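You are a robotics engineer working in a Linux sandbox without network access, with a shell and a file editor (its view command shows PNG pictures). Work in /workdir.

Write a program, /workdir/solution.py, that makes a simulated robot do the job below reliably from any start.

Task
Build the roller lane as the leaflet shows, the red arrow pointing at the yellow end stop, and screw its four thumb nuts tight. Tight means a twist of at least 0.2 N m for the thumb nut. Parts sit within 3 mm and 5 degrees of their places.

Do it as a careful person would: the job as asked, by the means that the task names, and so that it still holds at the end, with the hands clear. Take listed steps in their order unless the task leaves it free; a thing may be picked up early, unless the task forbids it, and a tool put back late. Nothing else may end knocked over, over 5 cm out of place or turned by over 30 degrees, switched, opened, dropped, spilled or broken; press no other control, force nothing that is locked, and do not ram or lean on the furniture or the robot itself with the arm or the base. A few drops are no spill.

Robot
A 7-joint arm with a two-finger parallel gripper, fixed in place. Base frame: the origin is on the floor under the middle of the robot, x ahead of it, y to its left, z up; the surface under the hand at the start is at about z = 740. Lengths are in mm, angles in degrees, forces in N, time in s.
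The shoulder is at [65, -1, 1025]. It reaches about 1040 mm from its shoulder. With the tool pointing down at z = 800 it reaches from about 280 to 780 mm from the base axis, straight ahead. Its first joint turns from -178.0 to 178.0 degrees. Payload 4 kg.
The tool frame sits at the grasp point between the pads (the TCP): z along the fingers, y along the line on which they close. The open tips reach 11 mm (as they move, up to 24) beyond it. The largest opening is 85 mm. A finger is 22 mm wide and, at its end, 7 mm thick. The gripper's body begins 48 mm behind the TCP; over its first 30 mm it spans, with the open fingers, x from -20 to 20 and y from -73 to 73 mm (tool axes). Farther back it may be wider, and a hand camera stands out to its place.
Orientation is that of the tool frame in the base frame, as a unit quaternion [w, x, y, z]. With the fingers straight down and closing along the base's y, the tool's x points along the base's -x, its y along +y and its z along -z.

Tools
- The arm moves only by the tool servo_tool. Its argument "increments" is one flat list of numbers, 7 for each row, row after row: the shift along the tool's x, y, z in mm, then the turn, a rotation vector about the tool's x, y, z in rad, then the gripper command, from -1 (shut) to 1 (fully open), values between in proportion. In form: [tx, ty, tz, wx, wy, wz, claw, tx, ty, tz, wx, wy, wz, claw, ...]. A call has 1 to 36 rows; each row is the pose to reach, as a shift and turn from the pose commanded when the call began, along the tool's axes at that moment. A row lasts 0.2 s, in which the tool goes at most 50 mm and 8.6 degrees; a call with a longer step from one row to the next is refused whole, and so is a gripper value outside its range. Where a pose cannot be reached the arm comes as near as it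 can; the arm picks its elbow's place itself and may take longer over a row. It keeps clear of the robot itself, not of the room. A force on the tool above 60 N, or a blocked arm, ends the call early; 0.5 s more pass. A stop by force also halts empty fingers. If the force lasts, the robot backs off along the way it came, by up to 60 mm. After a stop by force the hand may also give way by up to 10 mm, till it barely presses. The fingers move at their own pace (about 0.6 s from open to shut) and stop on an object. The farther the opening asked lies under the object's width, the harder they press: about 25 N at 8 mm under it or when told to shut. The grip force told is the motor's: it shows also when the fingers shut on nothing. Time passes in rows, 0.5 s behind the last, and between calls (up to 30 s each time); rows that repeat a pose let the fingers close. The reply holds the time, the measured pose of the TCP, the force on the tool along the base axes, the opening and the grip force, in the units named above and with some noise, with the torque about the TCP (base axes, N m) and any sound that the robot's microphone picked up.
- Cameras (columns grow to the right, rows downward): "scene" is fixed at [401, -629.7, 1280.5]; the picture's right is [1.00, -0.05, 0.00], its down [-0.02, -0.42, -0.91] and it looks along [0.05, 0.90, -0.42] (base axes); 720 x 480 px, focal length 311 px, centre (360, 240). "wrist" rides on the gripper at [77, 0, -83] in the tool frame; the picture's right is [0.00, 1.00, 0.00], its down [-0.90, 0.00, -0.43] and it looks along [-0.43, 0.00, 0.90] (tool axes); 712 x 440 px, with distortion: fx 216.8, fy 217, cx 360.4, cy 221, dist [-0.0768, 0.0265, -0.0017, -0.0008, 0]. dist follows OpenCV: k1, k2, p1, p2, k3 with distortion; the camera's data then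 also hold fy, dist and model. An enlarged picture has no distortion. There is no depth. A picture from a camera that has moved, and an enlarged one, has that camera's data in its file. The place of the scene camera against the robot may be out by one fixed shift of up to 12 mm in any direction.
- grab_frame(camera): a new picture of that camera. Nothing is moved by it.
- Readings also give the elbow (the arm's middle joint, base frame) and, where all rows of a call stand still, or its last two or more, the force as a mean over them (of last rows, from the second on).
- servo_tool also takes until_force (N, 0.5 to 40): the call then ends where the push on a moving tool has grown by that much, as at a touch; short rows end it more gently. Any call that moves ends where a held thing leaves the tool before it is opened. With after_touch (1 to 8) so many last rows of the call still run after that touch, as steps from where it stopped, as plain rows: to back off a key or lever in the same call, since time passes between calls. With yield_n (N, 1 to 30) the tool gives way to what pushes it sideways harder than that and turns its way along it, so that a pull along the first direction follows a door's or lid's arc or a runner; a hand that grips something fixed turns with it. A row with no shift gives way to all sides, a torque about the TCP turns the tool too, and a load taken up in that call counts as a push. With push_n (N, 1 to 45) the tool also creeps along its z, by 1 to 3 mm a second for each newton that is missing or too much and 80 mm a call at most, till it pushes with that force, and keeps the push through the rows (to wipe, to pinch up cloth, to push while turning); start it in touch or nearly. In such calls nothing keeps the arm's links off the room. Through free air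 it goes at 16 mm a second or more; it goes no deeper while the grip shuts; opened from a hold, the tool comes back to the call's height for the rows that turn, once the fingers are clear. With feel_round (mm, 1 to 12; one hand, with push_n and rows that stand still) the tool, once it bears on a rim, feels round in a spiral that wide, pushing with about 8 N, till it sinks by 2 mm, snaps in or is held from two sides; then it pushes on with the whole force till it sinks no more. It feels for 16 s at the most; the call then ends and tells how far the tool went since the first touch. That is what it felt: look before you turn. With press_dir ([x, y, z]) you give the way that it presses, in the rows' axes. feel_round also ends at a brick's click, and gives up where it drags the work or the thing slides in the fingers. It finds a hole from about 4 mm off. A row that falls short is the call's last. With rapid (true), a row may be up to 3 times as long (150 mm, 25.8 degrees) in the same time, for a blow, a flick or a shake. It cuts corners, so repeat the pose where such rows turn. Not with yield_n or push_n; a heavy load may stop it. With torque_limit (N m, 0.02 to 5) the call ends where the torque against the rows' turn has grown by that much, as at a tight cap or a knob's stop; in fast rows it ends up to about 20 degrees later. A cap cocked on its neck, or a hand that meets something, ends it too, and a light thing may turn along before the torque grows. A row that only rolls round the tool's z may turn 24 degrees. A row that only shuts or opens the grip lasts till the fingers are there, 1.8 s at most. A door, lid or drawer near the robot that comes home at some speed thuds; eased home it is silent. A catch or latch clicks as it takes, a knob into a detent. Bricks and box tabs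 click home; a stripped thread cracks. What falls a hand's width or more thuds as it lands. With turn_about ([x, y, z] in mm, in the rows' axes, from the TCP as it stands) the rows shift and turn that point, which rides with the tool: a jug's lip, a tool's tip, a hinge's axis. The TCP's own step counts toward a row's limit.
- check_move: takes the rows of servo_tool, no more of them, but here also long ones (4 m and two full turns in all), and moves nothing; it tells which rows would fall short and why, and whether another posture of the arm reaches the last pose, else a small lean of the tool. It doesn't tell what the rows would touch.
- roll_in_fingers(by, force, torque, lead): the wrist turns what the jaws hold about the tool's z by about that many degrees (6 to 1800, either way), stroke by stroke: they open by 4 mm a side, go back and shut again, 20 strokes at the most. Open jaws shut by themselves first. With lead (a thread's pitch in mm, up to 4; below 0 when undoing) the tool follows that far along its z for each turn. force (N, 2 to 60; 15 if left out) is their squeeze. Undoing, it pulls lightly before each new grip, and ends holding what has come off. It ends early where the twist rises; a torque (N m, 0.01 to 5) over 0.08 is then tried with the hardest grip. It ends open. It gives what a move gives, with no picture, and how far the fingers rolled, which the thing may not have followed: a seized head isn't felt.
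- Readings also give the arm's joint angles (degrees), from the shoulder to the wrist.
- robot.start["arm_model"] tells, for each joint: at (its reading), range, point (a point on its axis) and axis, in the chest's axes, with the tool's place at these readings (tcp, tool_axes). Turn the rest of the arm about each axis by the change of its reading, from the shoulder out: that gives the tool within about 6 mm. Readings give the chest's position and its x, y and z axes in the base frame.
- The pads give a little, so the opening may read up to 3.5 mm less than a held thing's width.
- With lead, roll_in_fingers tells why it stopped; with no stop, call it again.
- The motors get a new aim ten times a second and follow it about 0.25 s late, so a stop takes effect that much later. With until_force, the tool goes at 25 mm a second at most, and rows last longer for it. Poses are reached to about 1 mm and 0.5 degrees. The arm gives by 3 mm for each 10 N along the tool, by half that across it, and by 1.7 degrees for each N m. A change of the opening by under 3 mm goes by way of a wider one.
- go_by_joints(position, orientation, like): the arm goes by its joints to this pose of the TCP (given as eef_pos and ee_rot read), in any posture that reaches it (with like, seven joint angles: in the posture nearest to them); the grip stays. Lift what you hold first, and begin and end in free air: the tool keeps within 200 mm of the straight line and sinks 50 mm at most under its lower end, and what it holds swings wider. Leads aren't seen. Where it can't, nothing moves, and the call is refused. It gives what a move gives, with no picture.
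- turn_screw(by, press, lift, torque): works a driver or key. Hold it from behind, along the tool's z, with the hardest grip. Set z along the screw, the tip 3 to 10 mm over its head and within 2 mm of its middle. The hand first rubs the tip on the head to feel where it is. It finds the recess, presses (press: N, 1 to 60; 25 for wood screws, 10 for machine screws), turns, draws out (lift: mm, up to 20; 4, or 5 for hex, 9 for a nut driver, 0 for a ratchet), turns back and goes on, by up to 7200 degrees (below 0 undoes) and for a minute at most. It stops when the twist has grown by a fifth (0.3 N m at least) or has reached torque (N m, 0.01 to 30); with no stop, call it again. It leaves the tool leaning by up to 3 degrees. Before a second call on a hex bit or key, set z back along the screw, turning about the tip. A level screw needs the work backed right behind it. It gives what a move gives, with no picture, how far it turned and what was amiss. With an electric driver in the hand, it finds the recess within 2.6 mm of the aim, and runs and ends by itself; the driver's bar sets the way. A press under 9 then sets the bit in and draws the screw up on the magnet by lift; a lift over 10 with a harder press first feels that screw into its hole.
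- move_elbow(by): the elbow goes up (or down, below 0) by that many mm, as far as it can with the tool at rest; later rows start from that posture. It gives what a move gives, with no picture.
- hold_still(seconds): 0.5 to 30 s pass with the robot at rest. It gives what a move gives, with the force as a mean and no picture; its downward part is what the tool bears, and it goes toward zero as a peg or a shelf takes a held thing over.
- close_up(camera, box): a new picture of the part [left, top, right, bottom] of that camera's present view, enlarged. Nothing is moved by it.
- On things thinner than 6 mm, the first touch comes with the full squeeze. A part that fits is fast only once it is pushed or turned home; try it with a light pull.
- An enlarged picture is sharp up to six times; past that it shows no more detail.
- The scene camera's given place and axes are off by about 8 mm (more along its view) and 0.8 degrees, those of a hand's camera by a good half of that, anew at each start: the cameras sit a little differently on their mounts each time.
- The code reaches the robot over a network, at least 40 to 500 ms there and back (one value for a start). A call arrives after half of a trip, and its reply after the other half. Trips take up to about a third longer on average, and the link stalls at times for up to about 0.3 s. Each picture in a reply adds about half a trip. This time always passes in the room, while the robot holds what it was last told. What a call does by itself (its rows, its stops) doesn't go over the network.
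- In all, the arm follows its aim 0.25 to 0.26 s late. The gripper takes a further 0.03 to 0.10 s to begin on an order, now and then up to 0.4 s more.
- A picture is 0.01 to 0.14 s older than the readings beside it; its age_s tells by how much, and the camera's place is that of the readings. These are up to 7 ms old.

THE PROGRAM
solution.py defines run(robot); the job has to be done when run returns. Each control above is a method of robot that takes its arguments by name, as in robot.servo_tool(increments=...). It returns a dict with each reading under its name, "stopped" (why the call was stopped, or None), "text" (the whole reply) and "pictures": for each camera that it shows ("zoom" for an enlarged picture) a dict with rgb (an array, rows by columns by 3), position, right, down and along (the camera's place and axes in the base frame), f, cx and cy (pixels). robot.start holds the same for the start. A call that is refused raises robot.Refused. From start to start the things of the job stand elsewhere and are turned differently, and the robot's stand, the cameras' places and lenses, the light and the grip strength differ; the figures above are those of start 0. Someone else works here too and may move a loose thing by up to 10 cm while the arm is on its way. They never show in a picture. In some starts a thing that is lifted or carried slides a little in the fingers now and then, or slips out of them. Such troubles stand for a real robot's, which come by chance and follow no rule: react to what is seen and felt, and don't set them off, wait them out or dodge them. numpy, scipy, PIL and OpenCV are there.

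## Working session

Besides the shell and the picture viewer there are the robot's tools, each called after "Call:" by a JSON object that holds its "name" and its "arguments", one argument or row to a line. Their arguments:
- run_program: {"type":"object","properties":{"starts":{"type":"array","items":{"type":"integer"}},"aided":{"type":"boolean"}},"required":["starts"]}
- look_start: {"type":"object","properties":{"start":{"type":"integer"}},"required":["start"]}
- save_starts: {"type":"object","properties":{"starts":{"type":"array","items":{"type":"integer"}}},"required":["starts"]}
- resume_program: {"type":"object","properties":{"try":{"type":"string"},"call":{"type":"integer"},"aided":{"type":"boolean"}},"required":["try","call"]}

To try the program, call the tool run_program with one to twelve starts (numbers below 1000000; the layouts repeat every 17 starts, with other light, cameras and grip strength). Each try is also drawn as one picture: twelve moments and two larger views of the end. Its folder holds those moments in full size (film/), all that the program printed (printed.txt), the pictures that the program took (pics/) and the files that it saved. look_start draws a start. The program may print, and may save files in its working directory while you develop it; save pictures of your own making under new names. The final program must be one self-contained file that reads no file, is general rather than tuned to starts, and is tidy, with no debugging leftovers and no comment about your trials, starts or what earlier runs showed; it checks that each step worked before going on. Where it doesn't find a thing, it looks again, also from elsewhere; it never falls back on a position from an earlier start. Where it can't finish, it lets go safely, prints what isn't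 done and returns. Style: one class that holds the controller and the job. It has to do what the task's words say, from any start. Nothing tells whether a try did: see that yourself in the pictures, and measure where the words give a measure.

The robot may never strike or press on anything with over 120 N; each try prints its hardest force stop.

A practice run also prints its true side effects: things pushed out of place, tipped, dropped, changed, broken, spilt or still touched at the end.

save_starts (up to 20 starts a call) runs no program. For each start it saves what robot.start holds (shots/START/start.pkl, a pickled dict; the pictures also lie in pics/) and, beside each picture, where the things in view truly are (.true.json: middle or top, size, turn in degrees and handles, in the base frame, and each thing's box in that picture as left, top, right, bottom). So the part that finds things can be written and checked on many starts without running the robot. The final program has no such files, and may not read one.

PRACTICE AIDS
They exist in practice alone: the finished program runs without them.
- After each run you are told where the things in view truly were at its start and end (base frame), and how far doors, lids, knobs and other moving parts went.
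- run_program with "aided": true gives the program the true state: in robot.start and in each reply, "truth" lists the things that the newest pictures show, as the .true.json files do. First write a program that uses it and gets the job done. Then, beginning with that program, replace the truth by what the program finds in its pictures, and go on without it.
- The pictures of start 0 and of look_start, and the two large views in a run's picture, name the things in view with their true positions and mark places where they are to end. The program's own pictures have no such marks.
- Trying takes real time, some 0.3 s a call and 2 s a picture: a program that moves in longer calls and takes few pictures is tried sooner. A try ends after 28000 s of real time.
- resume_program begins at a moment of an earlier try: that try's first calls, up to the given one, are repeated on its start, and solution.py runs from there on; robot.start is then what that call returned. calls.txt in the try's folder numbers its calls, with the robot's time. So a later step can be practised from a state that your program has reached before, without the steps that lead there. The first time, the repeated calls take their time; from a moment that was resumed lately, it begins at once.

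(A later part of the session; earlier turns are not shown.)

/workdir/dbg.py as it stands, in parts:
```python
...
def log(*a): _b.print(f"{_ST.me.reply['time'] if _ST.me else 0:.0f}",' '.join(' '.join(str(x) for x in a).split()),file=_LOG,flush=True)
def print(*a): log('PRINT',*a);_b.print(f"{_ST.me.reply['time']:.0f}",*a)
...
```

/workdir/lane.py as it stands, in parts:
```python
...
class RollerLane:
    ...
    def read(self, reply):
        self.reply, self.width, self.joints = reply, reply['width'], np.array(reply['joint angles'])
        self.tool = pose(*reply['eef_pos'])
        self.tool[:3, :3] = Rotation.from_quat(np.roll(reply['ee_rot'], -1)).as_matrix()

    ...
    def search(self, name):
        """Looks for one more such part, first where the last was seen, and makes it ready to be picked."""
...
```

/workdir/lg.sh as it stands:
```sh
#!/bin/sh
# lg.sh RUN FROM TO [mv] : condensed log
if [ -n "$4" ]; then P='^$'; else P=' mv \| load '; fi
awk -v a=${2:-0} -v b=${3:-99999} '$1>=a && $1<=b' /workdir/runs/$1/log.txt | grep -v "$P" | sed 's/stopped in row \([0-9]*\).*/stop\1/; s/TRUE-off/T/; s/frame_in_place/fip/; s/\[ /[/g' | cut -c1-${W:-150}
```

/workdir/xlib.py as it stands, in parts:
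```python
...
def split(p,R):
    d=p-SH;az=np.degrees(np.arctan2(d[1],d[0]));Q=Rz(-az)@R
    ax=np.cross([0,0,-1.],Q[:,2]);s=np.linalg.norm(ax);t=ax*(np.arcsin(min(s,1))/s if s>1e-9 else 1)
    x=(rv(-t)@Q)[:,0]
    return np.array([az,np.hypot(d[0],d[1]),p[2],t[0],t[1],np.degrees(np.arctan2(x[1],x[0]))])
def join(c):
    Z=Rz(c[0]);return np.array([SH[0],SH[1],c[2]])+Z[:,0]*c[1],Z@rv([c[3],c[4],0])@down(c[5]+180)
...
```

```bash
cd /workdir; grep -h "screwed\|tighten" runs/026_start13*/log.txt runs/026_start14[235]/log.txt | cut -c1-110 | head -60
```

```text
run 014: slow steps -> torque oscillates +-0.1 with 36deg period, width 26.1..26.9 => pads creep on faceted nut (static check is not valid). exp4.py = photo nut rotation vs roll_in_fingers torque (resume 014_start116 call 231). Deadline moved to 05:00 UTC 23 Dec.
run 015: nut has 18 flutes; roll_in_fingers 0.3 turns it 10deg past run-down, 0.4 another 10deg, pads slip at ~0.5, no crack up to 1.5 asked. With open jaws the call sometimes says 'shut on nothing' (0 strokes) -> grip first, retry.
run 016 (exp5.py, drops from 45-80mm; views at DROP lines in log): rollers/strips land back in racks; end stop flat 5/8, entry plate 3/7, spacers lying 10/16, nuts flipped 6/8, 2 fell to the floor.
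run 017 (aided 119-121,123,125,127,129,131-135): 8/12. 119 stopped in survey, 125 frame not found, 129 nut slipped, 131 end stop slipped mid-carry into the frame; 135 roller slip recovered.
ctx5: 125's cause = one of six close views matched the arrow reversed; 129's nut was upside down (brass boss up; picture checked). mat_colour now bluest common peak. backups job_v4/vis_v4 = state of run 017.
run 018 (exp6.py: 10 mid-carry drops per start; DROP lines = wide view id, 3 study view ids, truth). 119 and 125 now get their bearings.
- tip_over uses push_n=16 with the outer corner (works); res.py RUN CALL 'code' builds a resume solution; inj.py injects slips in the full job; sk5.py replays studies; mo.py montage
1820 tighten 0.3 True [(1.0, 2)]
1838 tighten 0.4 True [(15.0, 2)]
1840 screwed True [220, 220, 219, 220, 220, 220, 220, 220, 220, 209, 14]
2045 tighten 0.3 True [(24.0, 2)]
2062 tighten 0.4 True [(1.0, 2)]
2064 screwed True [220, 220, 220, 220, 220, 220, 220, 220, 220, 196]
2272 tighten 0.3 True [(11.0, 2)]
2289 tighten 0.4 True [(1.0, 2)]
2291 screwed True [220, 220, 220, 220, 220, 220, 220, 220, 220, 194]
2492 tighten 0.3 True [(11.0, 2)]
2509 tighten 0.4 True [(15.0, 2)]
2511 screwed True [220, 220, 220, 220, 220, 220, 220, 220, 220, 184]
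1782 tighten 0.3 True [(11.0, 2)]
1794 tighten 0.4 False [(45.0, 1)]
1795 screwed True [220, 220, 220, 220, 220, 220, 220, 220, 220, 182]
2018 tighten 0.3 True [(27.0, 2)]
2034 tighten 0.4 True [(1.0, 2)]
2036 screwed True [220, 220, 220, 220, 220, 220, 220, 220, 220, 190]
2231 tighten 0.3 True [(27.0, 2)]
2248 tighten 0.4 True [(7.0, 2)]
2249 screwed True [219, 220, 220, 220, 220, 220, 220, 220, 220, 187]
2462 tighten 0.3 True [(22.0, 2)]
2482 tighten 0.4 True [(9.0, 2)]
2484 screwed True [220, 220, 220, 220, 220, 220, 220, 220, 220, 181]
2083 tighten 0.3 True [(41.0, 2)]
2094 tighten 0.4 False [(45.0, 1)]
2096 screwed True [220, 220, 220, 220, 220, 220, 220, 220, 220, 192]
2302 tighten 0.3 True [(27.0, 2)]
2314 tighten 0.4 False [(45.0, 1)]
2316 screwed True [220, 220, 220, 220, 220, 220, 219, 220, 220, 207, 11]
2515 tighten 0.3 True [(41.0, 2)]
2526 tighten 0.4 False [(45.0, 1)]
2528 screwed True [220, 220, 220, 220, 220, 220, 220, 221, 220, 216, 12]
2735 tighten 0.3 True [(41.0, 2)]
2747 tighten 0.4 False [(45.0, 1)]
2749 screwed True [220, 220, 220, 220, 220, 220, 220, 220, 220, 217, 11]
1193 tighten 0.3 True [(11.0, 2)]
1212 tighten 0.4 False [(45.0, 2)]
1214 screwed True [220, 221, 220, 220, 220, 220, 220, 220, 220, 200]
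1439 tighten 0.3 True [(33.0, 2)]
1456 tighten 0.4 True [(15.0, 2)]
1458 screwed True [220, 220, 220, 220, 220, 220, 220, 220, 220, 206, 5]
1671 tighten 0.3 True [(32.0, 2)]
1689 tighten 0.4 True [(15.0, 2)]
1691 screwed True [220, 220, 220, 220, 220, 220, 220, 220, 220, 188]
1900 tighten 0.3 True [(32.0, 2)]
1917 tighten 0.4 True [(15.0, 2)]
1919 screwed True [220, 220, 220, 220, 220, 220, 220, 220, 220, 189]
882 tighten 0.3 True [(27.0, 2)]
894 tighten 0.4 False [(45.0, 1)]
896 screwed True [221, 220, 220, 220, 220, 220, 220, 221, 220, 188]
1317 tighten 0.3 True [(27.0, 2)]
1329 tighten 0.4 False [(45.0, 1)]
1331 screwed True [220, 220, 220, 220, 220, 220, 220, 221, 221, 214, 6]
1534 tighten 0.3 True [(11.0, 2)]
1547 tighten 0.4 False [(45.0, 1)]
1549 screwed True [221, 220, 220, 220, 220, 221, 220, 220, 220, 196]
1751 tighten 0.3 True [(41.0, 2)]
1762 tighten 0.4 False [(45.0, 1)]
1764 screwed True [220, 221, 220, 220, 220, 220, 220, 220, 220, 191]
```

```bash
cd /workdir; grep -n "roll_in" runs/026_start141/calls.txt | cut -c1-300; sed -n 812,826p runs/026_start141/log.txt | cut -c1-200; echo; sed -n 880,896p runs/026_start141/log.txt | cut -c1-200; cat runs/026_start141/printed.txt | head -30
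```

```text
848:848 1940.0 s roll_in_fingers
855:855 1955.7 s roll_in_fingers
942:942 2236.5 s roll_in_fingers
1916 mv 1 [429. 403.7 851. ] miss [-0.5 -0.1 -0.4 0.1 -0. -0.1] True F [0.0, 0.4, 0.1] [0.0, -0.01, 0.0] w 37.0 [ 15 70 -82 79 69 87 66]
1918 ! servo_tool stopped in row 3: the torque grew by the amount asked; the commanded p []
1919 mv 28 [429.4 403.5 850.7] miss [ 1.4 0.1 -0.8 0.7 -0. 150.2] False F [-0.3, -1.1, 0.3] [-0.01, 0.01, -0.02] w 26.1 [ 15 69 -80 79 67 85 56]
1922 mv 2 [429.9 402.2 851.5] miss [ 0.5 0.6 -0.2 0.1 -0.1 -0.3] True F [-0.3, -0.1, -0.2] [-0.03, 0.01, 0.0] w 36.9 [ 20 56 -56 79 48 70 27]
1924 mv 1 [429. 403.7 851. ] miss [ 0.3 -0.5 -0. -0.3 -0.2 -0.2] True F [-0.8, -0.1, 0.3] [0.03, -0.01, 0.0] w 36.9 [ 20 56 -56 80 48 70 26]
1925 ! roll_in_fingers the twist at the wrist rose to the torque asked for []
1942 tighten 0.3 True [(31.0, 2)]
1943 mv 1 [427.9 404. 851.2] miss [ 0.3 -0. -0.4 0.1 0.1 -0.3] True F [0.1, -1.1, -0.4] [-0.01, 0.0, -0.01] w 39.0 [ 25 51 -45 80 37 64 33]
1945 mv 1 [429. 403.7 851. ] miss [ 0.7 -0.3 0.7 -0.2 -0. 0.1] True F [-0.2, 0.6, 0.1] [0.0, -0.01, -0.01] w 39.0 [ 25 51 -44 80 37 64 33]
1946 mv 1 [429. 403.7 851. ] miss [-0.7 0.4 -0.5 -0.2 -0. 0.1] True F [-0.6, 0.3, -0.5] [-0.02, 0.0, -0.01] w 39.0 [ 24 51 -44 80 37 64 33]
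1947 mv 1 [429. 403.7 851. ] miss [ 0.4 -0.4 -0.1 -0.2 -0. 0.1] True F [0.2, 0.1, 0.1] [0.01, -0.01, 0.0] w 39.0 [ 25 51 -44 80 37 64 33]
1957 tighten 0.4 False [(45.0, 1)]
1959 mv 5 [428.8 403.7 895.8] miss [-0.2 -0.2 -0.1 -0. 0. 0. ] True F [-0.3, -0.5, 0.1] [0.0, 0.03, -0.02] w 39.3 [ 32 43 -28 77 20 65 1]
1959 screwed True [220, 220, 220, 220, 220, 220, 220, 220, 220, 218, 10]
1959 PICK thumb nut call 857

2159 mv 1 [625.4 195.8 851. ] miss [-0.3 0.9 -0.5 0.3 0.3 -0.1] True F [-0.5, -0.6, 0.1] [-0.01, -0.03, 0.02] w 36.9 [ -8 72 -79 65 68 88 74]
2161 mv 1 [625.4 195.8 851. ] miss [ 0.4 0.1 0.4 0. -0.5 -0.1] True F [-0.9, 0.1, -1.3] [0.02, -0.02, -0.02] w 36.9 [ -8 71 -79 66 69 88 73]
2162 mv 1 [625.4 195.8 851. ] miss [-0. -0.2 0.3 -0.3 -0. -0.1] True F [-0.5, 0.9, -0.6] [-0.02, -0.02, -0.03] w 36.9 [ -8 71 -79 67 69 88 73]
2164 ! servo_tool stopped in row 27: the torque grew by the amount asked; the commanded []
2171 mv 28 [625.3 195.7 850.2] miss [ 1.9 0.5 -0.3 -0.2 0.2 -13.2] False F [-0.7, -0.5, -0.8] [0.02, -0.03, -0.04] w 25.9 [ -2 58 -48 67 41 72 -122]
2177 mv 10 [624.8 193.8 850.5] miss [ 0.6 0.4 0.6 -0.2 -0.1 0. ] True F [-0.1, -0.9, 0.0] [-0.01, -0.02, -0.01] w 37.0 [ -8 72 -80 66 70 89 72]
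2179 mv 1 [625.4 195.8 851. ] miss [-0.6 -0. -0.2 -0. -0.1 -0.2] True F [0.4, 0.4, -0.6] [-0.02, 0.01, 0.04] w 37.0 [ -8 72 -80 66 70 89 73]
2180 ! servo_tool stopped in row 3: the torque grew by the amount asked; the commanded p []
2182 mv 28 [625.7 195.5 850.5] miss [ 0.3 1.2 -0.7 0.3 0.6 147.7] False F [-1.5, 0.7, 0.4] [0.0, -0.09, -0.06] w 25.8 [ -8 71 -78 66 68 88 66]
2185 mv 2 [624.5 195.2 851.2] miss [-0.2 0.7 -0.5 -0. -0. 0.1] True F [-0.2, -0.2, 0.2] [0.04, -0.02, 0.0] w 37.0 [ -2 59 -50 66 43 74 34]
2186 mv 1 [625.4 195.8 851. ] miss [ 0.1 0.4 0.7 0.2 -0. -0.2] True F [-0.2, -0.1, -0.5] [0.02, 0.0, 0.0] w 37.0 [ -2 59 -50 66 43 73 34]
2238 tighten 0.3 False [(360.0, 5)]
2240 mv 5 [624.8 195.7 895.4] miss [ 0.1 -0.3 -0.5 -0. -0. -0. ] True F [0.3, 0.5, -0.3] [0.0, -0.02, -0.01] w 38.9 [ 9 48 -21 64 16 70 42]
2240 screwed False [220, 220, 220, 220, 220, 220, 220, 220, 220, 207, 8]
2240 PRINT Stopped: the thumb nut could not be fitted. Not done: thumb nut, thumb nut, thumb nut.
2241 mv 1 [624.7 195.8 895.7] miss [-0. 0.1 0. 0. 0. -0. ] True F [0.1, -0.6, -0.3] [-0.03, -0.03, -0.01] w 38.9 [ 9 48 -21 64 16 70 42]
2244 mv 1 [624.7 195.8 895.7] miss [-0. 0. 0. 0. 0. -0.] True F [-0.6, -0.1, -0.2] [-0.01, 0.03, 0.01] w 46.9 [ 9 48 -21 64 16 70 42]
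360 the steel roller slipped out of the fingers
427 the fingers did not get the steel roller
471 the fingers did not get the steel roller
512 the fingers did not get the steel roller
557 the fingers did not get the steel roller
876 the steel roller slipped out of the fingers
1349 the fingers did not get the spacer
2240 Stopped: the thumb nut could not be fitted. Not done: thumb nut, thumb nut, thumb nut.
```

```bash
cd /workdir; ls runs | tr '\n' ' ' | cut -c1-2500; echo; cat exp4.py | tail -50; ls runs/015*/ | head -30
```

```text
002_start1 003_start4 004_start4 005_start4 006_start17 006_start20 006_start22 006_start23 006_start25 006_start28 006_start31 006_start33 007_start4 008_start4 009_start4 010_start1 010_start2 010_start3 011_start0 011_start10 011_start11 011_start12 011_start13 011_start14 011_start15 011_start5 011_start6 011_start7 011_start8 011_start9 012_start102 012_start105 012_start106 012_start107 012_start108 012_start109 012_start111 012_start112 012_start113 012_start114 012_start116 012_start118 013_start111 013_start116 014_start111 014_start116 015_start116 016_start102 016_start105 016_start106 016_start107 016_start109 016_start111 016_start112 016_start113 017_start119 017_start120 017_start121 017_start123 017_start125 017_start127 017_start129 017_start131 017_start132 017_start133 017_start134 017_start135 018_start119 018_start120 018_start121 018_start123 018_start125 018_start127 018_start131 018_start133 019_start119 019_start120 019_start125 019_start131 020_start119 021_start119 022_start119 023_start119 024_start119 024_start120 024_start125 024_start131 025_start131 026_start136 026_start137 026_start138 026_start139 026_start140 026_start141 026_start142 026_start143 026_start144 026_start145 


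def run(robot):
    r=robot.grab_frame(camera='wrist');st={**robot.start,**r}
    class P:
        start=st;Refused=robot.Refused
        def __getattr__(s,k):return getattr(robot,k)
    me=RollerLane(P());c=to_polar(me.tool)[:3];me.opening=38.;L=open('log.txt','w');n=[0]
    def photo():
        me.roll(60);me.settle(from_polar(*c,60,0,0),0.5);me.load()
        v=me.look(carry(me.tool,grid([-16,16],[-16,16],[5,20])));import pickle
        pickle.dump(dict(rgb=v.rgb,told=v.told,f=v.f,centre=v.centre,tool=me.tool),open(f'n{n[0]:02d}.pkl','wb'));n[0]+=1
    photo()
    for t in (.3,.3,.3,.4,.4,.5,.5,.6,.6,.8,1.0,1.5):
        o=robot.roll_in_fingers(by=120,force=15,torque=t,lead=1.0);me.read(o);me.aim=me.tool
        print(n[0],t,o.get('fingers rolled'),o.get('strokes'),o['stopped'],[l for l in o['text'].split('\n') if 'sound' in l or 'heard' in l],file=L,flush=True);photo()
    me.line(pose(z=60)@me.aim,10)
calls.txt
film
film.png
log.txt
n00.pkl
n01.pkl
n02.pkl
n03.pkl
n04.pkl
n05.pkl
n06.pkl
n07.pkl
n08.pkl
n09.pkl
n10.pkl
n11.pkl
n12.pkl
pics
printed.txt
solution.py
```

```bash
cd /workdir; grep -n "LOST" runs/026_start144/log.txt | cut -c1-140; T=$(grep "LOST" runs/026_start144/log.txt | tail -1 | cut -d' ' -f1); W=150 ./lg.sh 026_start144 $T $((T+900)) | grep -v "swing\|locate" | head -70
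```

```text
259:446 LOST at [168.8 540.7 796.1] from [169.1 540.4 751.7] call 265
563:1031 LOST at [515.4 286.9 864.9] from [325.2 163.8 739.7] call 576
4784:12784 LOST at [511. 265.8 865.1] from [575. 175. 739.7] call 4708
4802:12825 LOST at [509.2 266.4 856.6] from [575. 175. 739.7] call 4724
4819:12866 LOST at [510.2 264.6 866.4] from [575. 175. 739.7] call 4739
4836:12908 LOST at [511.1 265.9 864.8] from [575. 175. 739.7] call 4754
4853:12951 LOST at [513.5 264.2 856. ] from [575. 175. 739.7] call 4769
4870:12992 LOST at [509.3 266.3 868.3] from [575. 175. 739.7] call 4784
12992 LOST at [509.3 266.3 868.3] from [575. 175. 739.7] call 4784
12992 PRINT the thumb nut slipped out of the fingers
13010 study 4794 [508. 266.] 60 10s | L0 0.95 c1.0 [416. 186. 6.] t1
13010 plan [-110. -30. -1.] 39 417
13010 clear_spot [500. 100. 120.] grasp 417 room 0 0s
13034 PRINT the hand was stopped on its way
13054 study 4806 [416. 186.] 60 8s | L0 0.98 c1.0 [416. 183. 6.] t9 | L1 0.65 c0.8 [416. 185. 32.] t34
13054 plan [67. 12. 3.] 39 411
13054 clear_spot [500. 100. -120.] grasp 411 room 2 0s
13071 ! servo_tool stop2
13079 PRINT the fingers did not get the thumb nut
13101 study 4823 [416. 183.] 60 6s | L0 0.98 c1.0 [416. 183. 7.] t9
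13101 plan [-113. -22. -3.] 39 431
13101 clear_spot [500. 100. 90.] grasp 431 room 0 0s
13126 ! servo_tool stop2
13129 PRINT the fingers did not get the thumb nut
13153 study 4843 [416. 183.] 60 6s | L0 0.99 c1.0 [417. 183. 7.] t10
13153 plan [54. 12. 6.] 39 430
13153 clear_spot [500. 100. -30.] grasp 430 room 2 0s
13170 ! servo_tool stop4
13174 PRINT the fingers did not get the thumb nut
13183 NEWPOS lane frame [359. 319. 787.] -47.0 tilt 0
13196 study 4861 [417. 183.] 60 6s | L0 0.98 c1.0 [424. 182. 7.] t11
13196 plan [-27. -4. 9.] 34 382
13196 clear_spot [500. 100. 90.] grasp 382 room 1 0s
13218 ! servo_tool stop4
13221 PRINT the fingers did not get the thumb nut
13240 study 4879 [424. 182.] 60 9s | L0 0.98 c1.0 [424. 182. 7.] t11
13240 plan [-22. -26. 10.] 39 388
13240 clear_spot [500. 100. 0.] grasp 388 room 0 0s
13262 PRINT the hand was stopped on its way
13280 study 4891 [710. 310.] 160 5s
13305 study 4900 [510. 110.] 160 11s | L0 0.87 c0.5 [419. 185. 11.] t24 | L0 0.86 c0.5 [424. 180. 18.] t23
13334 study 4909 [419. 185.] 20 8s | L0 0.94 c1.0 [423. 182. 7.] t7
13334 plan [-21. -29. 7.] 39 373
13334 clear_spot [500. 100. 0.] grasp 373 room 0 0s
13354 PRINT the hand was stopped on its way
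13372 study 4921 [423. 182.] 60 8s | L0 0.98 c1.0 [424. 181. 7.] t11
13372 plan [-23. -25. 10.] 39 388
13372 clear_spot [500. 100. 0.] grasp 388 room 0 0s
13372 ! servo_tool stop22
13394 PRINT the hand was stopped on its way
13412 study 4933 [424. 181.] 60 7s | L0 0.99 c1.0 [424. 181. 6.] t11 | L1 0.66 c-0.0 [382. 171. 13.] t0 R
13412 plan [-21. -27. 10.] 39 384
13412 clear_spot [500. 100. 0.] grasp 384 room 0 0s
13432 PRINT the hand was stopped on its way
13450 study 4945 [424. 181.] 60 8s | L0 0.99 c1.0 [424. 181. 7.] t11 | L1 0.61 c-0.0 [383. 171. 13.] t0 R
13450 plan [-26. -26. 10.] 39 396
13450 clear_spot [500. 100. 0.] grasp 396 room 0 0s
13471 PRINT the hand was stopped on its way
13492 study 4959 [424. 181.] 60 6s | L0 0.99 c1.0 [424. 181. 7.] t11
13492 plan [-24. -25. 10.] 39 388
13492 clear_spot [500. 100. 0.] grasp 388 room 0 0s
13510 PRINT the hand was stopped on its way
13529 study 4971 [424. 181.] 60 9s | L0 0.99 c1.0 [424. 182. 7.] t10
13529 plan [-23. -26. 9.] 39 385
13529 clear_spot [500. 100. -90.] grasp 385 room 1 0s
13550 PRINT the hand was stopped on its way
13570 study 4983 [424. 182.] 60 8s | L0 0.99 c1.0 [424. 181. 7.] t11 | L1 0.62 c-0.0 [382. 171. 13.] t0 R
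13570 plan [-12. -28. 11.] 34 397
13570 clear_spot [500. 100. -90.] grasp 397 room 1 0s
13589 ! servo_tool stop2
13592 PRINT the fingers did not get the thumb nut
13611 study 4998 [424. 181.] 60 7s | L0 0.99 c1.0 [424. 181. 7.] t11
13611 plan [-27. -5. 10.] 34 420
13611 clear_spot [500. 100. -90.] grasp 420 room 1 0s
13633 ! servo_tool stop3
13636 PRINT the fingers did not get the thumb nut
13655 study 5016 [424. 181.] 60 9s | L0 0.98 c1.0 [424. 181. 7.] t12 | L0 0.82 c0.0 [388. 169. 4.] t15
13655 plan [-25. -25. 11.] 39 421
```

```bash
cd /workdir; W=150 ./lg.sh 026_start144 1020 1700 | grep -v "swing\|locate" | head -50; echo ....; grep " plan " runs/026_start1[34]*/log.txt | awk '{print $1,$NF}' | sed 's/runs.026_start//; s/.log.txt:/ /' | awk '{b=($3<30)?"<30":($3<60)?"<60":($3<100)?"<100":($3<200)?"<200":">200"; c[$1" "b]++} END{for(k in c)print k,c[k]}' | sort | tr '\n' ';'
```

```text
1026 DROP thumb nut [] row 12 of 20 call 575
1026 ! servo_tool None ['heard: thud']
1031 LOST at [515.4 286.9 864.9] from [325.2 163.8 739.7] call 576
1031 PRINT the thumb nut slipped out of the fingers
1050 study 586 [431. 233.] 160 16s | L0 0.92 c0.9 [425. 199. 6.] t1 | L1 0.71 c0.8 [390. 120. 23.] t16
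1085 study 595 [425. 199.] 20 9s | L0 0.92 c0.9 [426. 199. 7.] t3 | L1 0.66 c0.8 [425. 198. 28.] t38
1085 plan [-37. -28. -2.] 39 194
1085 clear_spot [575. 175. -30.] grasp 194 room 1 0s
1103 PRINT the hand was stopped on its way
1122 study 607 [426. 199.] 60 10s | L0 0.92 c0.9 [421. 198. 7.] t15
1122 plan [-43. -24. 6.] 34 227
1122 clear_spot [575. 175. 90.] grasp 227 room 1 0s
1140 ! servo_tool stop2
1141 PRINT the hand was stopped on its way
1160 study 619 [421. 198.] 60 11s | L0 0.93 c0.9 [425. 199. 5.] t2
1160 plan [-37. -29. -2.] 39 201
1160 clear_spot [575. 175. 0.] grasp 201 room 1 0s
1180 PRINT the hand was stopped on its way
1199 study 631 [425. 199.] 60 16s | L0 0.91 c0.9 [422. 197. 7.] t12
1199 plan [-37. -21. 7.] 39 240
1199 clear_spot [575. 175. -60.] grasp 240 room 2 0s
1223 PRINT the hand was stopped on its way
1242 study 643 [422. 197.] 60 10s | L0 0.91 c0.9 [425. 199. 6.] t3
1242 plan [-36. -28. -2.] 34 204
1242 clear_spot [575. 175. 0.] grasp 204 room 1 0s
1261 PRINT the hand was stopped on its way
1280 study 655 [425. 199.] 60 11s | L0 0.90 c0.8 [427. 197. 7.] t8
1280 plan [-48. -13. 3.] 34 211
1280 clear_spot [575. 175. -30.] grasp 211 room 1 0s
1300 PRINT the hand was stopped on its way
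1318 study 667 [427. 197.] 60 10s | L0 0.90 c0.9 [419. 195. 8.] t24
1318 plan [93. -20. -24.] 34 251
1318 clear_spot [575. 175. 150.] grasp 251 room 1 0s
1336 ! servo_tool stop6
1340 PRINT the fingers did not get the thumb nut
1360 study 682 [419. 195.] 60 10s | L0 0.93 c0.9 [425. 199. 6.] t2 | L1 0.77 c0.8 [424. 199. 26.] t38
1360 plan [-36. -28. -0.] 34 213
1360 clear_spot [575. 175. 0.] grasp 213 room 1 0s
1379 PRINT the hand was stopped on its way
1397 study 694 [425. 199.] 60 12s | L0 0.92 c0.9 [425. 199. 6.] t1
1397 plan [-38. -29. -1.] 34 205
1397 clear_spot [575. 175. 0.] grasp 205 room 1 0s
1419 PRINT the hand was stopped on its way
1437 study 706 [425. 199.] 60 9s | L0 0.92 c0.9 [425. 199. 5.] t2 | L1 0.72 c0.8 [424. 198. 26.] t42
1437 plan [-42. -20. -2.] 34 194
1437 clear_spot [575. 175. -60.] grasp 194 room 1 0s
1459 ! servo_tool stop3
1463 PRINT the fingers did not get the thumb nut
1481 study 724 [425. 199.] 60 11s | L0 0.91 c0.9 [424. 199. 8.] t15
1481 plan [-52. -16. 3.] 34 251
....
136 <30 25;136 >200 1;137 <200 2;137 <30 14;137 >200 60;138 <30 24;139 <30 25;139 >200 1;140 <100 1;140 <200 4;140 <30 10;140 >200 51;141 <200 2;141 <30 21;141 <60 2;141 >200 2;142 <30 24;143 <30 22;144 <200 2;144 <30 27;144 >200 268;145 <30 23;
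```

```bash
cd /workdir; python - <<'E'
import glob,re
# outcome of each fallen-plan: cost vs result
for f in sorted(glob.glob('runs/02[2-6]_start*/log.txt')):
    L=open(f).read().split('\n');out=[]
    for i,l in enumerate(L):
        m=re.search(r'clear_spot .* grasp (\d+)',l)
        if m:
            res='ok'
            for k in L[i+1:]:
                if ' study ' in k or 'PICK' in k:break
                if 'PRINT' in k: res={'fingers':'miss','hand':'STOP'}.get(k.split()[3],'slip');break
            out.append(f'{m[1]}{res}')
    if out:print(f[5:17],len(out),' '.join(out[:26]))
E
```

```text
024_start119 7 0ok 0ok 2ok 12ok 2ok 0slip 9okTraceback (most recent call last):
  File "<stdin>", line 11, in <module>
IndexError: list index out of range
```

```bash
cd /workdir; python - <<'E'
import glob,re
for f in sorted(glob.glob('runs/02[2-6]_start*/log.txt')):
    L=open(f).read().split('\n');out=[]
    for i,l in enumerate(L):
        m=re.search(r'clear_spot .* grasp (\d+)',l)
        if m:
            res='ok'
            for k in L[i+1:]:
                if ' study ' in k or 'PICK' in k:break
                if 'PRINT' in k: res='miss' if 'did not get' in k else 'STOP' if 'stopped' in k else 'slip' if 'slipped' in k else '?';break
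            out.append(f'{m[1]}{res}')
    if out:print(f[5:17],len(out),' '.join(out[:22]))
E
W=150 ./lg.sh 026_start141 355 640 | grep -v "swing\|locate\|NEWPOS" | head -34
```

```text
024_start119 7 0ok 0ok 2ok 12ok 2ok 0slip 9ok
024_start120 28 29miss 17miss 25miss 30miss 3miss 10miss 11ok 2ok 2ok 2ok 16ok 0ok 0ok 0ok 0ok 0ok 5ok 0ok 0ok 0ok 5? 0ok
024_start125 3 21ok 37ok 32ok
024_start131 6 0ok 0ok 1ok 0ok 0ok 6ok
026_start136 1 2044STOP
026_start137 62 205miss 237miss 237miss 261miss 256miss 268miss 275miss 275miss 280miss 164miss 298miss 299miss 289miss 184miss 329miss 316miss 225miss 327miss 335miss 344miss 352miss 348miss
026_start138 1 23ok
026_start139 3 0ok 6ok 834miss
026_start140 57 6ok 365miss 135miss 263miss 80miss 201miss 231miss 226miss 238miss 276miss 316miss 310miss 296miss 319miss 363miss 330miss 208miss 461miss 452miss 421miss 386miss 302STOP
026_start141 6 398miss 362miss 122miss 101miss 33ok 43ok
026_start142 1 18ok
026_start143 1 2ok
026_start144 276 194STOP 227STOP 201STOP 240STOP 204STOP 211STOP 251miss 213STOP 205STOP 194miss 251miss 277miss 290miss 315miss 323STOP 309miss 311STOP 322miss 337miss 330miss 333miss 353miss
360 LOST at [417.4 301.1 824.4] from [684.2 24.1 760. ] call 168
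360 PRINT the steel roller slipped out of the fingers
380 study 178 [487. 229.] 160 7s | L0 0.64 c0.1 [568. 159. 19.] t1
409 study 187 [568. 159.] 20 2s | L0 0.73 c0.6 [570. 158. 17.] t6
409 plan [33. -3. -24.] 35 398
409 clear_spot [750. -150. 90.] grasp 398 room 2 0s
423 ! servo_tool stop3
427 PRINT the fingers did not get the steel roller
448 study 205 [570. 158.] 60 7s | L0 0.74 c0.5 [569. 158. 16.] t5
448 plan [25. -5. 24.] 40 362
448 clear_spot [775. -100. -120.] grasp 362 room 2 0s
467 ! servo_tool stop3
471 PRINT the fingers did not get the steel roller
493 study 223 [569. 158.] 60 6s | L0 0.69 c0.4 [571. 147. 20.] t11
493 plan [27. -9. -16.] 35 122
493 clear_spot [775. -100. -120.] grasp 122 room 2 0s
508 ! servo_tool stop2
512 PRINT the fingers did not get the steel roller
534 study 239 [571. 147.] 60 8s | L0 0.58 c0.3 [581. 153. 30.] t2
534 plan [25. 12. -8.] 35 101
534 clear_spot [750. -125. 30.] grasp 101 room 1 0s
552 ! servo_tool stop4
557 PRINT the fingers did not get the steel roller
577 study 257 [581. 153.] 60 7s
606 study 266 [581. 153.] 160 8s
635 study 275 [400. 200.] 160 8s | L0 0.66 c0.1 [437. 289. 47.] t3 T [-1.1 -0. 1.3] tilt 3
```

```bash
cd /workdir; for s in 136 139 140 137; do echo == $s; grep -B3 "hand was stopped" runs/026_start$s/log.txt | cut -c1-190 | head -9; done
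```

```text
== 136
1069 clear_spot [ 75. 650. 0.] grasp 2044 room 9 2s
1084 mv 35 [934.8 300.2 817. ] miss [-92.3 239.5 -35.9 0.3 0.3 -0.1] False F [-0.5, 0.0, -0.2] [0.0, -0.01, 0.0] w 28.5 [ 10 77 38 2 -62 111 -70]
1085 mv 1 [699. 219.8 903.5] miss [-0.5 0.7 0.4 0.3 0.1 0.1] True F [-0.3, -1.0, 0.7] [-0.01, -0.02, 0.0] w 28.5 [ 10 76 39 2 -63 111 -71]
1085 PRINT the hand was stopped on its way
== 139
1689 load [-0.2 0.08 0.18 -0.01 -0.01 0.03]
1697 mv 38 [1039.1 -208.3 910.1] miss [ 52.5 298.4 8.6 -0.1 0. 0.2] False F [0.5, 0.3, -0.6] [-0.01, 0.01, 0.0] w 85.1 [ -7 74 26 2 -16 106 -101]
1699 mv 1 [ 742.5 -145.8 925.8] miss [-0. 1.4 0.9 0.5 0.1 -0.1] True F [0.6, 0.0, 0.1] [-0.03, 0.01, 0.0] w 85.1 [ -7 73 30 2 -20 108 -101]
1699 PRINT the hand was stopped on its way
== 140
1420 load [ 0.05 0.15 -0.04 0.01 0. -0.01]
1427 mv 28 [1039.1 -208.3 909.6] miss [ 50.9 295.2 10.7 0.3 0. 0. ] False F [0.3, 0.1, 0.0] [0.0, 0.01, -0.04] w 85.2 [ -6 74 61 2 -50 107 -101]
1428 mv 1 [ 745.9 -145.9 922.9] miss [ 0.6 2.7 -0.3 0.3 -0.1 0. ] True F [-0.1, 0.5, 0.4] [-0.02, 0.0, 0.0] w 85.2 [ -7 73 61 2 -50 108 -101]
1428 PRINT the hand was stopped on its way
--
1437 load [-0.17 0.04 -0.06 0.01 0.02 0. ]
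1444 mv 33 [1039.1 208.3 1019.6] miss [ 55.3 335.5 11.5 0.1 -0.2 0.1] False F [-0.7, 0.5, -0.6] [0.01, 0.01, 0.04] w 84.8 [ 19 64 59 4 -46 115 -99]
1448 mv 1 [ 705.8 140.1 1032.9] miss [-0.2 -0.9 1.8 1.2 0.1 -0.2] True F [0.9, -0.4, -0.2] [-0.02, 0.0, 0.01] w 85.2 [ 18 64 68 1 -56 116 -100]
1448 PRINT the hand was stopped on its way
== 137
2640 load [-0.08 -0.04 -0.06 -0.03 -0.01 0. ]
2642 mv 14 [1039.1 208.3 909.4] miss [ 41.1 231.2 7.8 16.1 0.2 -88.6] False F [-0.1, 0.3, 0.1] [0.01, 0.04, 0.06] w 85.3 [ 14 74 47 3 -45 94 -9]
2643 mv 1 [809.5 158.4 923.9] miss [-1.9 0.6 -0.7 0.1 0.4 -0.1] True F [-0.4, 0.2, 0.3] [0.0, 0.0, -0.02] w 85.3 [ 13 73 47 2 -45 96 -10]
2643 PRINT the hand was stopped on its way
--
2652 load [ 0.08 0.13 -0.08 -0.03 -0.02 0. ]
2659 mv 33 [1039.1 -208.3 959.4] miss [ 55. 310. 8.5 0.5 -0.1 0. ] False F [-0.3, 0.6, 0.0] [0.01, 0.01, -0.02] w 85.3 [ -6 70 74 2 -63 111 -100]
2660 mv 1 [ 730.9 -143.7 975.6] miss [-1.2 1.2 7.4 0.1 -0. 0.2] True F [0.1, -0.7, 0.6] [0.02, 0.0, 0.02] w 85.3 [ -6 69 74 2 -63 112 -100]
2660 PRINT the hand was stopped on its way
```

```bash
cd /workdir; grep -n "rail is not" runs/026_start139/log.txt | cut -c1-80; T=$(grep "rail is not" runs/026_start139/log.txt | head -1 | cut -d' ' -f1); W=170 ./lg.sh 026_start139 $((T-130)) $((T+260)) | grep -v "swing" | head -44
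```

```text
551:907 PRINT the guide rail is not where it was seen
584:1000 PRINT the guide rail is not where it was seen
610:1070 PRINT the guide rail is not where it was seen
657:1199 PRINT the guide rail is not where it was seen
683:1269 PRINT the guide rail is not where it was seen
716:1358 PRINT the guide rail is not where it was seen
778 seen 478 4 0.76 T [0.3 0.5 -0.1] tilt 0
778 PICK guide rail call 478
780 locate [480] 0.83 1.00 [499.6 214.2 752.1 6.1] moved [-0. 0.1 0. -0. ] T [0.5 0.7 -0.1] tilt 0
780 plan [-18. -0. 0.] 34 1
783 locate [480, 482] 0.83 1.00 [499.6 214.4 752.1 6.2] moved [-0. 0.2 0. 0. ] T [0.5 0.5 -0.1] tilt 0
794 fip 489 True 0.66 [-0.2 0.2 -0.1]
795 hold 491 0.78 T [-0.3 -0.1 -0.7] tilt 0 w 21.9
800 lowered [19.] [0.5 0.4 19.7 0.2 0. -0. ] 3s
803 jiggle 4.0 1.3
812 lowered [4.] [0.4 0.1 4.4 -0.1 -0.2 -0.2] 12s
814 lowered [0] [0.6 0.1 -0.5 -0.2 -0.5 -0.2] 2s
820 seen 507 4 0.77 T [-0.5 0.2 -0.1] tilt 0
820 PICK guide rail call 507
824 locate [509] 0.82 1.00 [493.9 266. 752.1 6.1] moved [-0.1 0.1 0. -0.1]
824 plan [-23. -0. 0.] 34 1
826 locate [509, 511] 0.82 1.00 [493.9 266.1 752.1 6.1] moved [0. 0.1 0. 0. ]
833 DROP guide rail [] row 3 of 23 call 515
833 ! servo_tool None ['heard: thud']
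838 LOST at [540.6 -172.3 863.7] from [493.9 266.1 752.1] call 516
838 PRINT the guide rail slipped out of the fingers
856 study 526 [530. -119.] 160 2s
875 study 535 [600. -200.] 160 5s | L0 0.85 c0.0 [696. -198. 0.] t0 R
898 study 544 [696. -198.] 20 3s | L0 0.80 c0.1 [705. -199. 0.] t0 R
898 PICK guide rail call 544
907 locate [546] 0.73 0.11 [695.7 -165. 752.1 92.1] moved [34. 9.6 12. 3.1]
907 PRINT the guide rail is not where it was seen
928 study 556 [705. -199.] 160 5s
950 study 565 [800. -200.] 160 5s
972 study 574 [600. -200.] 160 6s | L0 0.85 c0.1 [696. -192. 0.] t0 R
995 study 583 [696. -192.] 20 3s | L0 0.82 c-0.1 [696. -198. 0.] t0 R
995 PICK guide rail call 583
1000 locate [585] 0.88 0.12 [696.3 -189. 740.1 92.1] moved [8.8 -0.2 0. 0. ]
1000 PRINT the guide rail is not where it was seen
1020 study 595 [696. -198.] 160 4s
1042 study 604 [600. -200.] 160 6s | L0 0.86 c0.0 [696. -193. 0.] t0 R
1065 study 613 [696. -193.] 20 3s | L0 0.86 c-0.1 [696. -192. 0.] t0 R
1065 PICK guide rail call 613
1070 locate [615] 0.86 0.10 [696.9 -186.3 740.1 92.1] moved [5.3 -0.9 0. -0. ]
1070 PRINT the guide rail is not where it was seen
1090 study 625 [696. -192.] 160 4s
1112 study 634 [600. -200.] 160 6s | L0 0.81 c0.0 [694. -158. 0.] t0 R | L1 0.81 c0.1 [754. -164. 35.] t9
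1135 study 643 [694. -158.] 20 0s
1153 study 652 [754. -164.] 20 2s
```

```bash
cd /workdir; cat mo.py | head -20; python mo.py 3 0.55 026_start139:585 026_start139:579 026_start139:583; W=170 ./lg.sh 026_start139 1350 1900 | grep -v "swing" | head -34
```

```text
import sys,vt,cv2,numpy as np
# mo.py cols scale run:id run:id ...
ims=[]
for a in sys.argv[3:]:
    r,n=a.split(':');I=vt.ids(r);n=max(i for i in I if i<=int(n));im=vt.lv(r,n).rgb.copy();cv2.putText(im,f'{r[-3:]}:{n}',(5,22),0,0.8,(255,255,0),2);ims.append(im)
vt.save(ims,int(sys.argv[1]),scale=float(sys.argv[2]))
1353 study 739 [696. -193.] 20 3s | L0 0.86 c-0.0 [696. -194. 0.] t0 R
1353 PICK guide rail call 739
1358 locate [741] 0.88 0.09 [696.1 -190. 740.1 92.1] moved [3.6 0. 0. -0. ]
1358 PRINT the guide rail is not where it was seen
1378 study 751 [696. -194.] 160 4s
1399 study 760 [600. -200.] 160 5s | L0 0.85 c0.0 [696. -194. 0.] t0 R | L1 0.83 c0.2 [747. -163. 31.] t11
1422 study 769 [696. -194.] 20 3s | L0 0.87 c-0.0 [699. -191. -1.] t16
1422 plan [101. -10. 24.] 29 834
1422 clear_spot [700. 275. 120.] grasp 834 room 2 0s
1429 ! servo_tool stop7
1435 PRINT the fingers did not get the guide rail
1455 study 785 [699. -191.] 60 2s
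1475 study 794 [699. -191.] 160 4s
1496 study 803 [747. -163.] 20 1s
1515 study 812 [800. -200.] 160 4s
1536 study 821 [600. 0.] 160 2s
1556 study 830 [800. 0.] 160 3s
1577 study 839 [600. -400.] 160 4s | L0 0.83 c0.0 [750. -202. 27.] t20
1598 study 848 [750. -202.] 20 2s
1617 study 857 [800. -400.] 160 5s | L1 0.94 c0.2 [714. -199. 11.] t0 R | L1 0.87 c0.0 [777. -201. 69.] t5
1639 study 866 [714. -199.] 20 2s
1657 study 875 [777. -201.] 20 3s
1677 study 884 [400. -200.] 160 8s
1699 PRINT the hand was stopped on its way
1720 study 899 [400. 0.] 160 5s | L0 0.60 c0.0 [303. 19. 34.] t58
1742 study 908 [303. 19.] 20 1s
1766 study 918 [1000. 0.] 160 1s
1786 study 927 [400. -400.] 160 4s
1808 study 936 [600. 200.] 160 5s | L0 0.97 c1.0 [516. 221. 12.] t0 R
1830 study 945 [516. 221.] 20 4s | L0 0.96 c1.0 [516. 221. 12.] t0 R
1830 PICK guide rail call 945
1839 locate [947] 0.83 1.00 [516.3 221.2 752.1 174.7] moved [0.1 -0.3 0. -0. ]
1839 plan [-29. -0. 0.] 34 1
1842 locate [947, 949] 0.83 1.00 [516.3 221.2 752.1 174.7] moved [0.1 -0. 0. 0. ]
```

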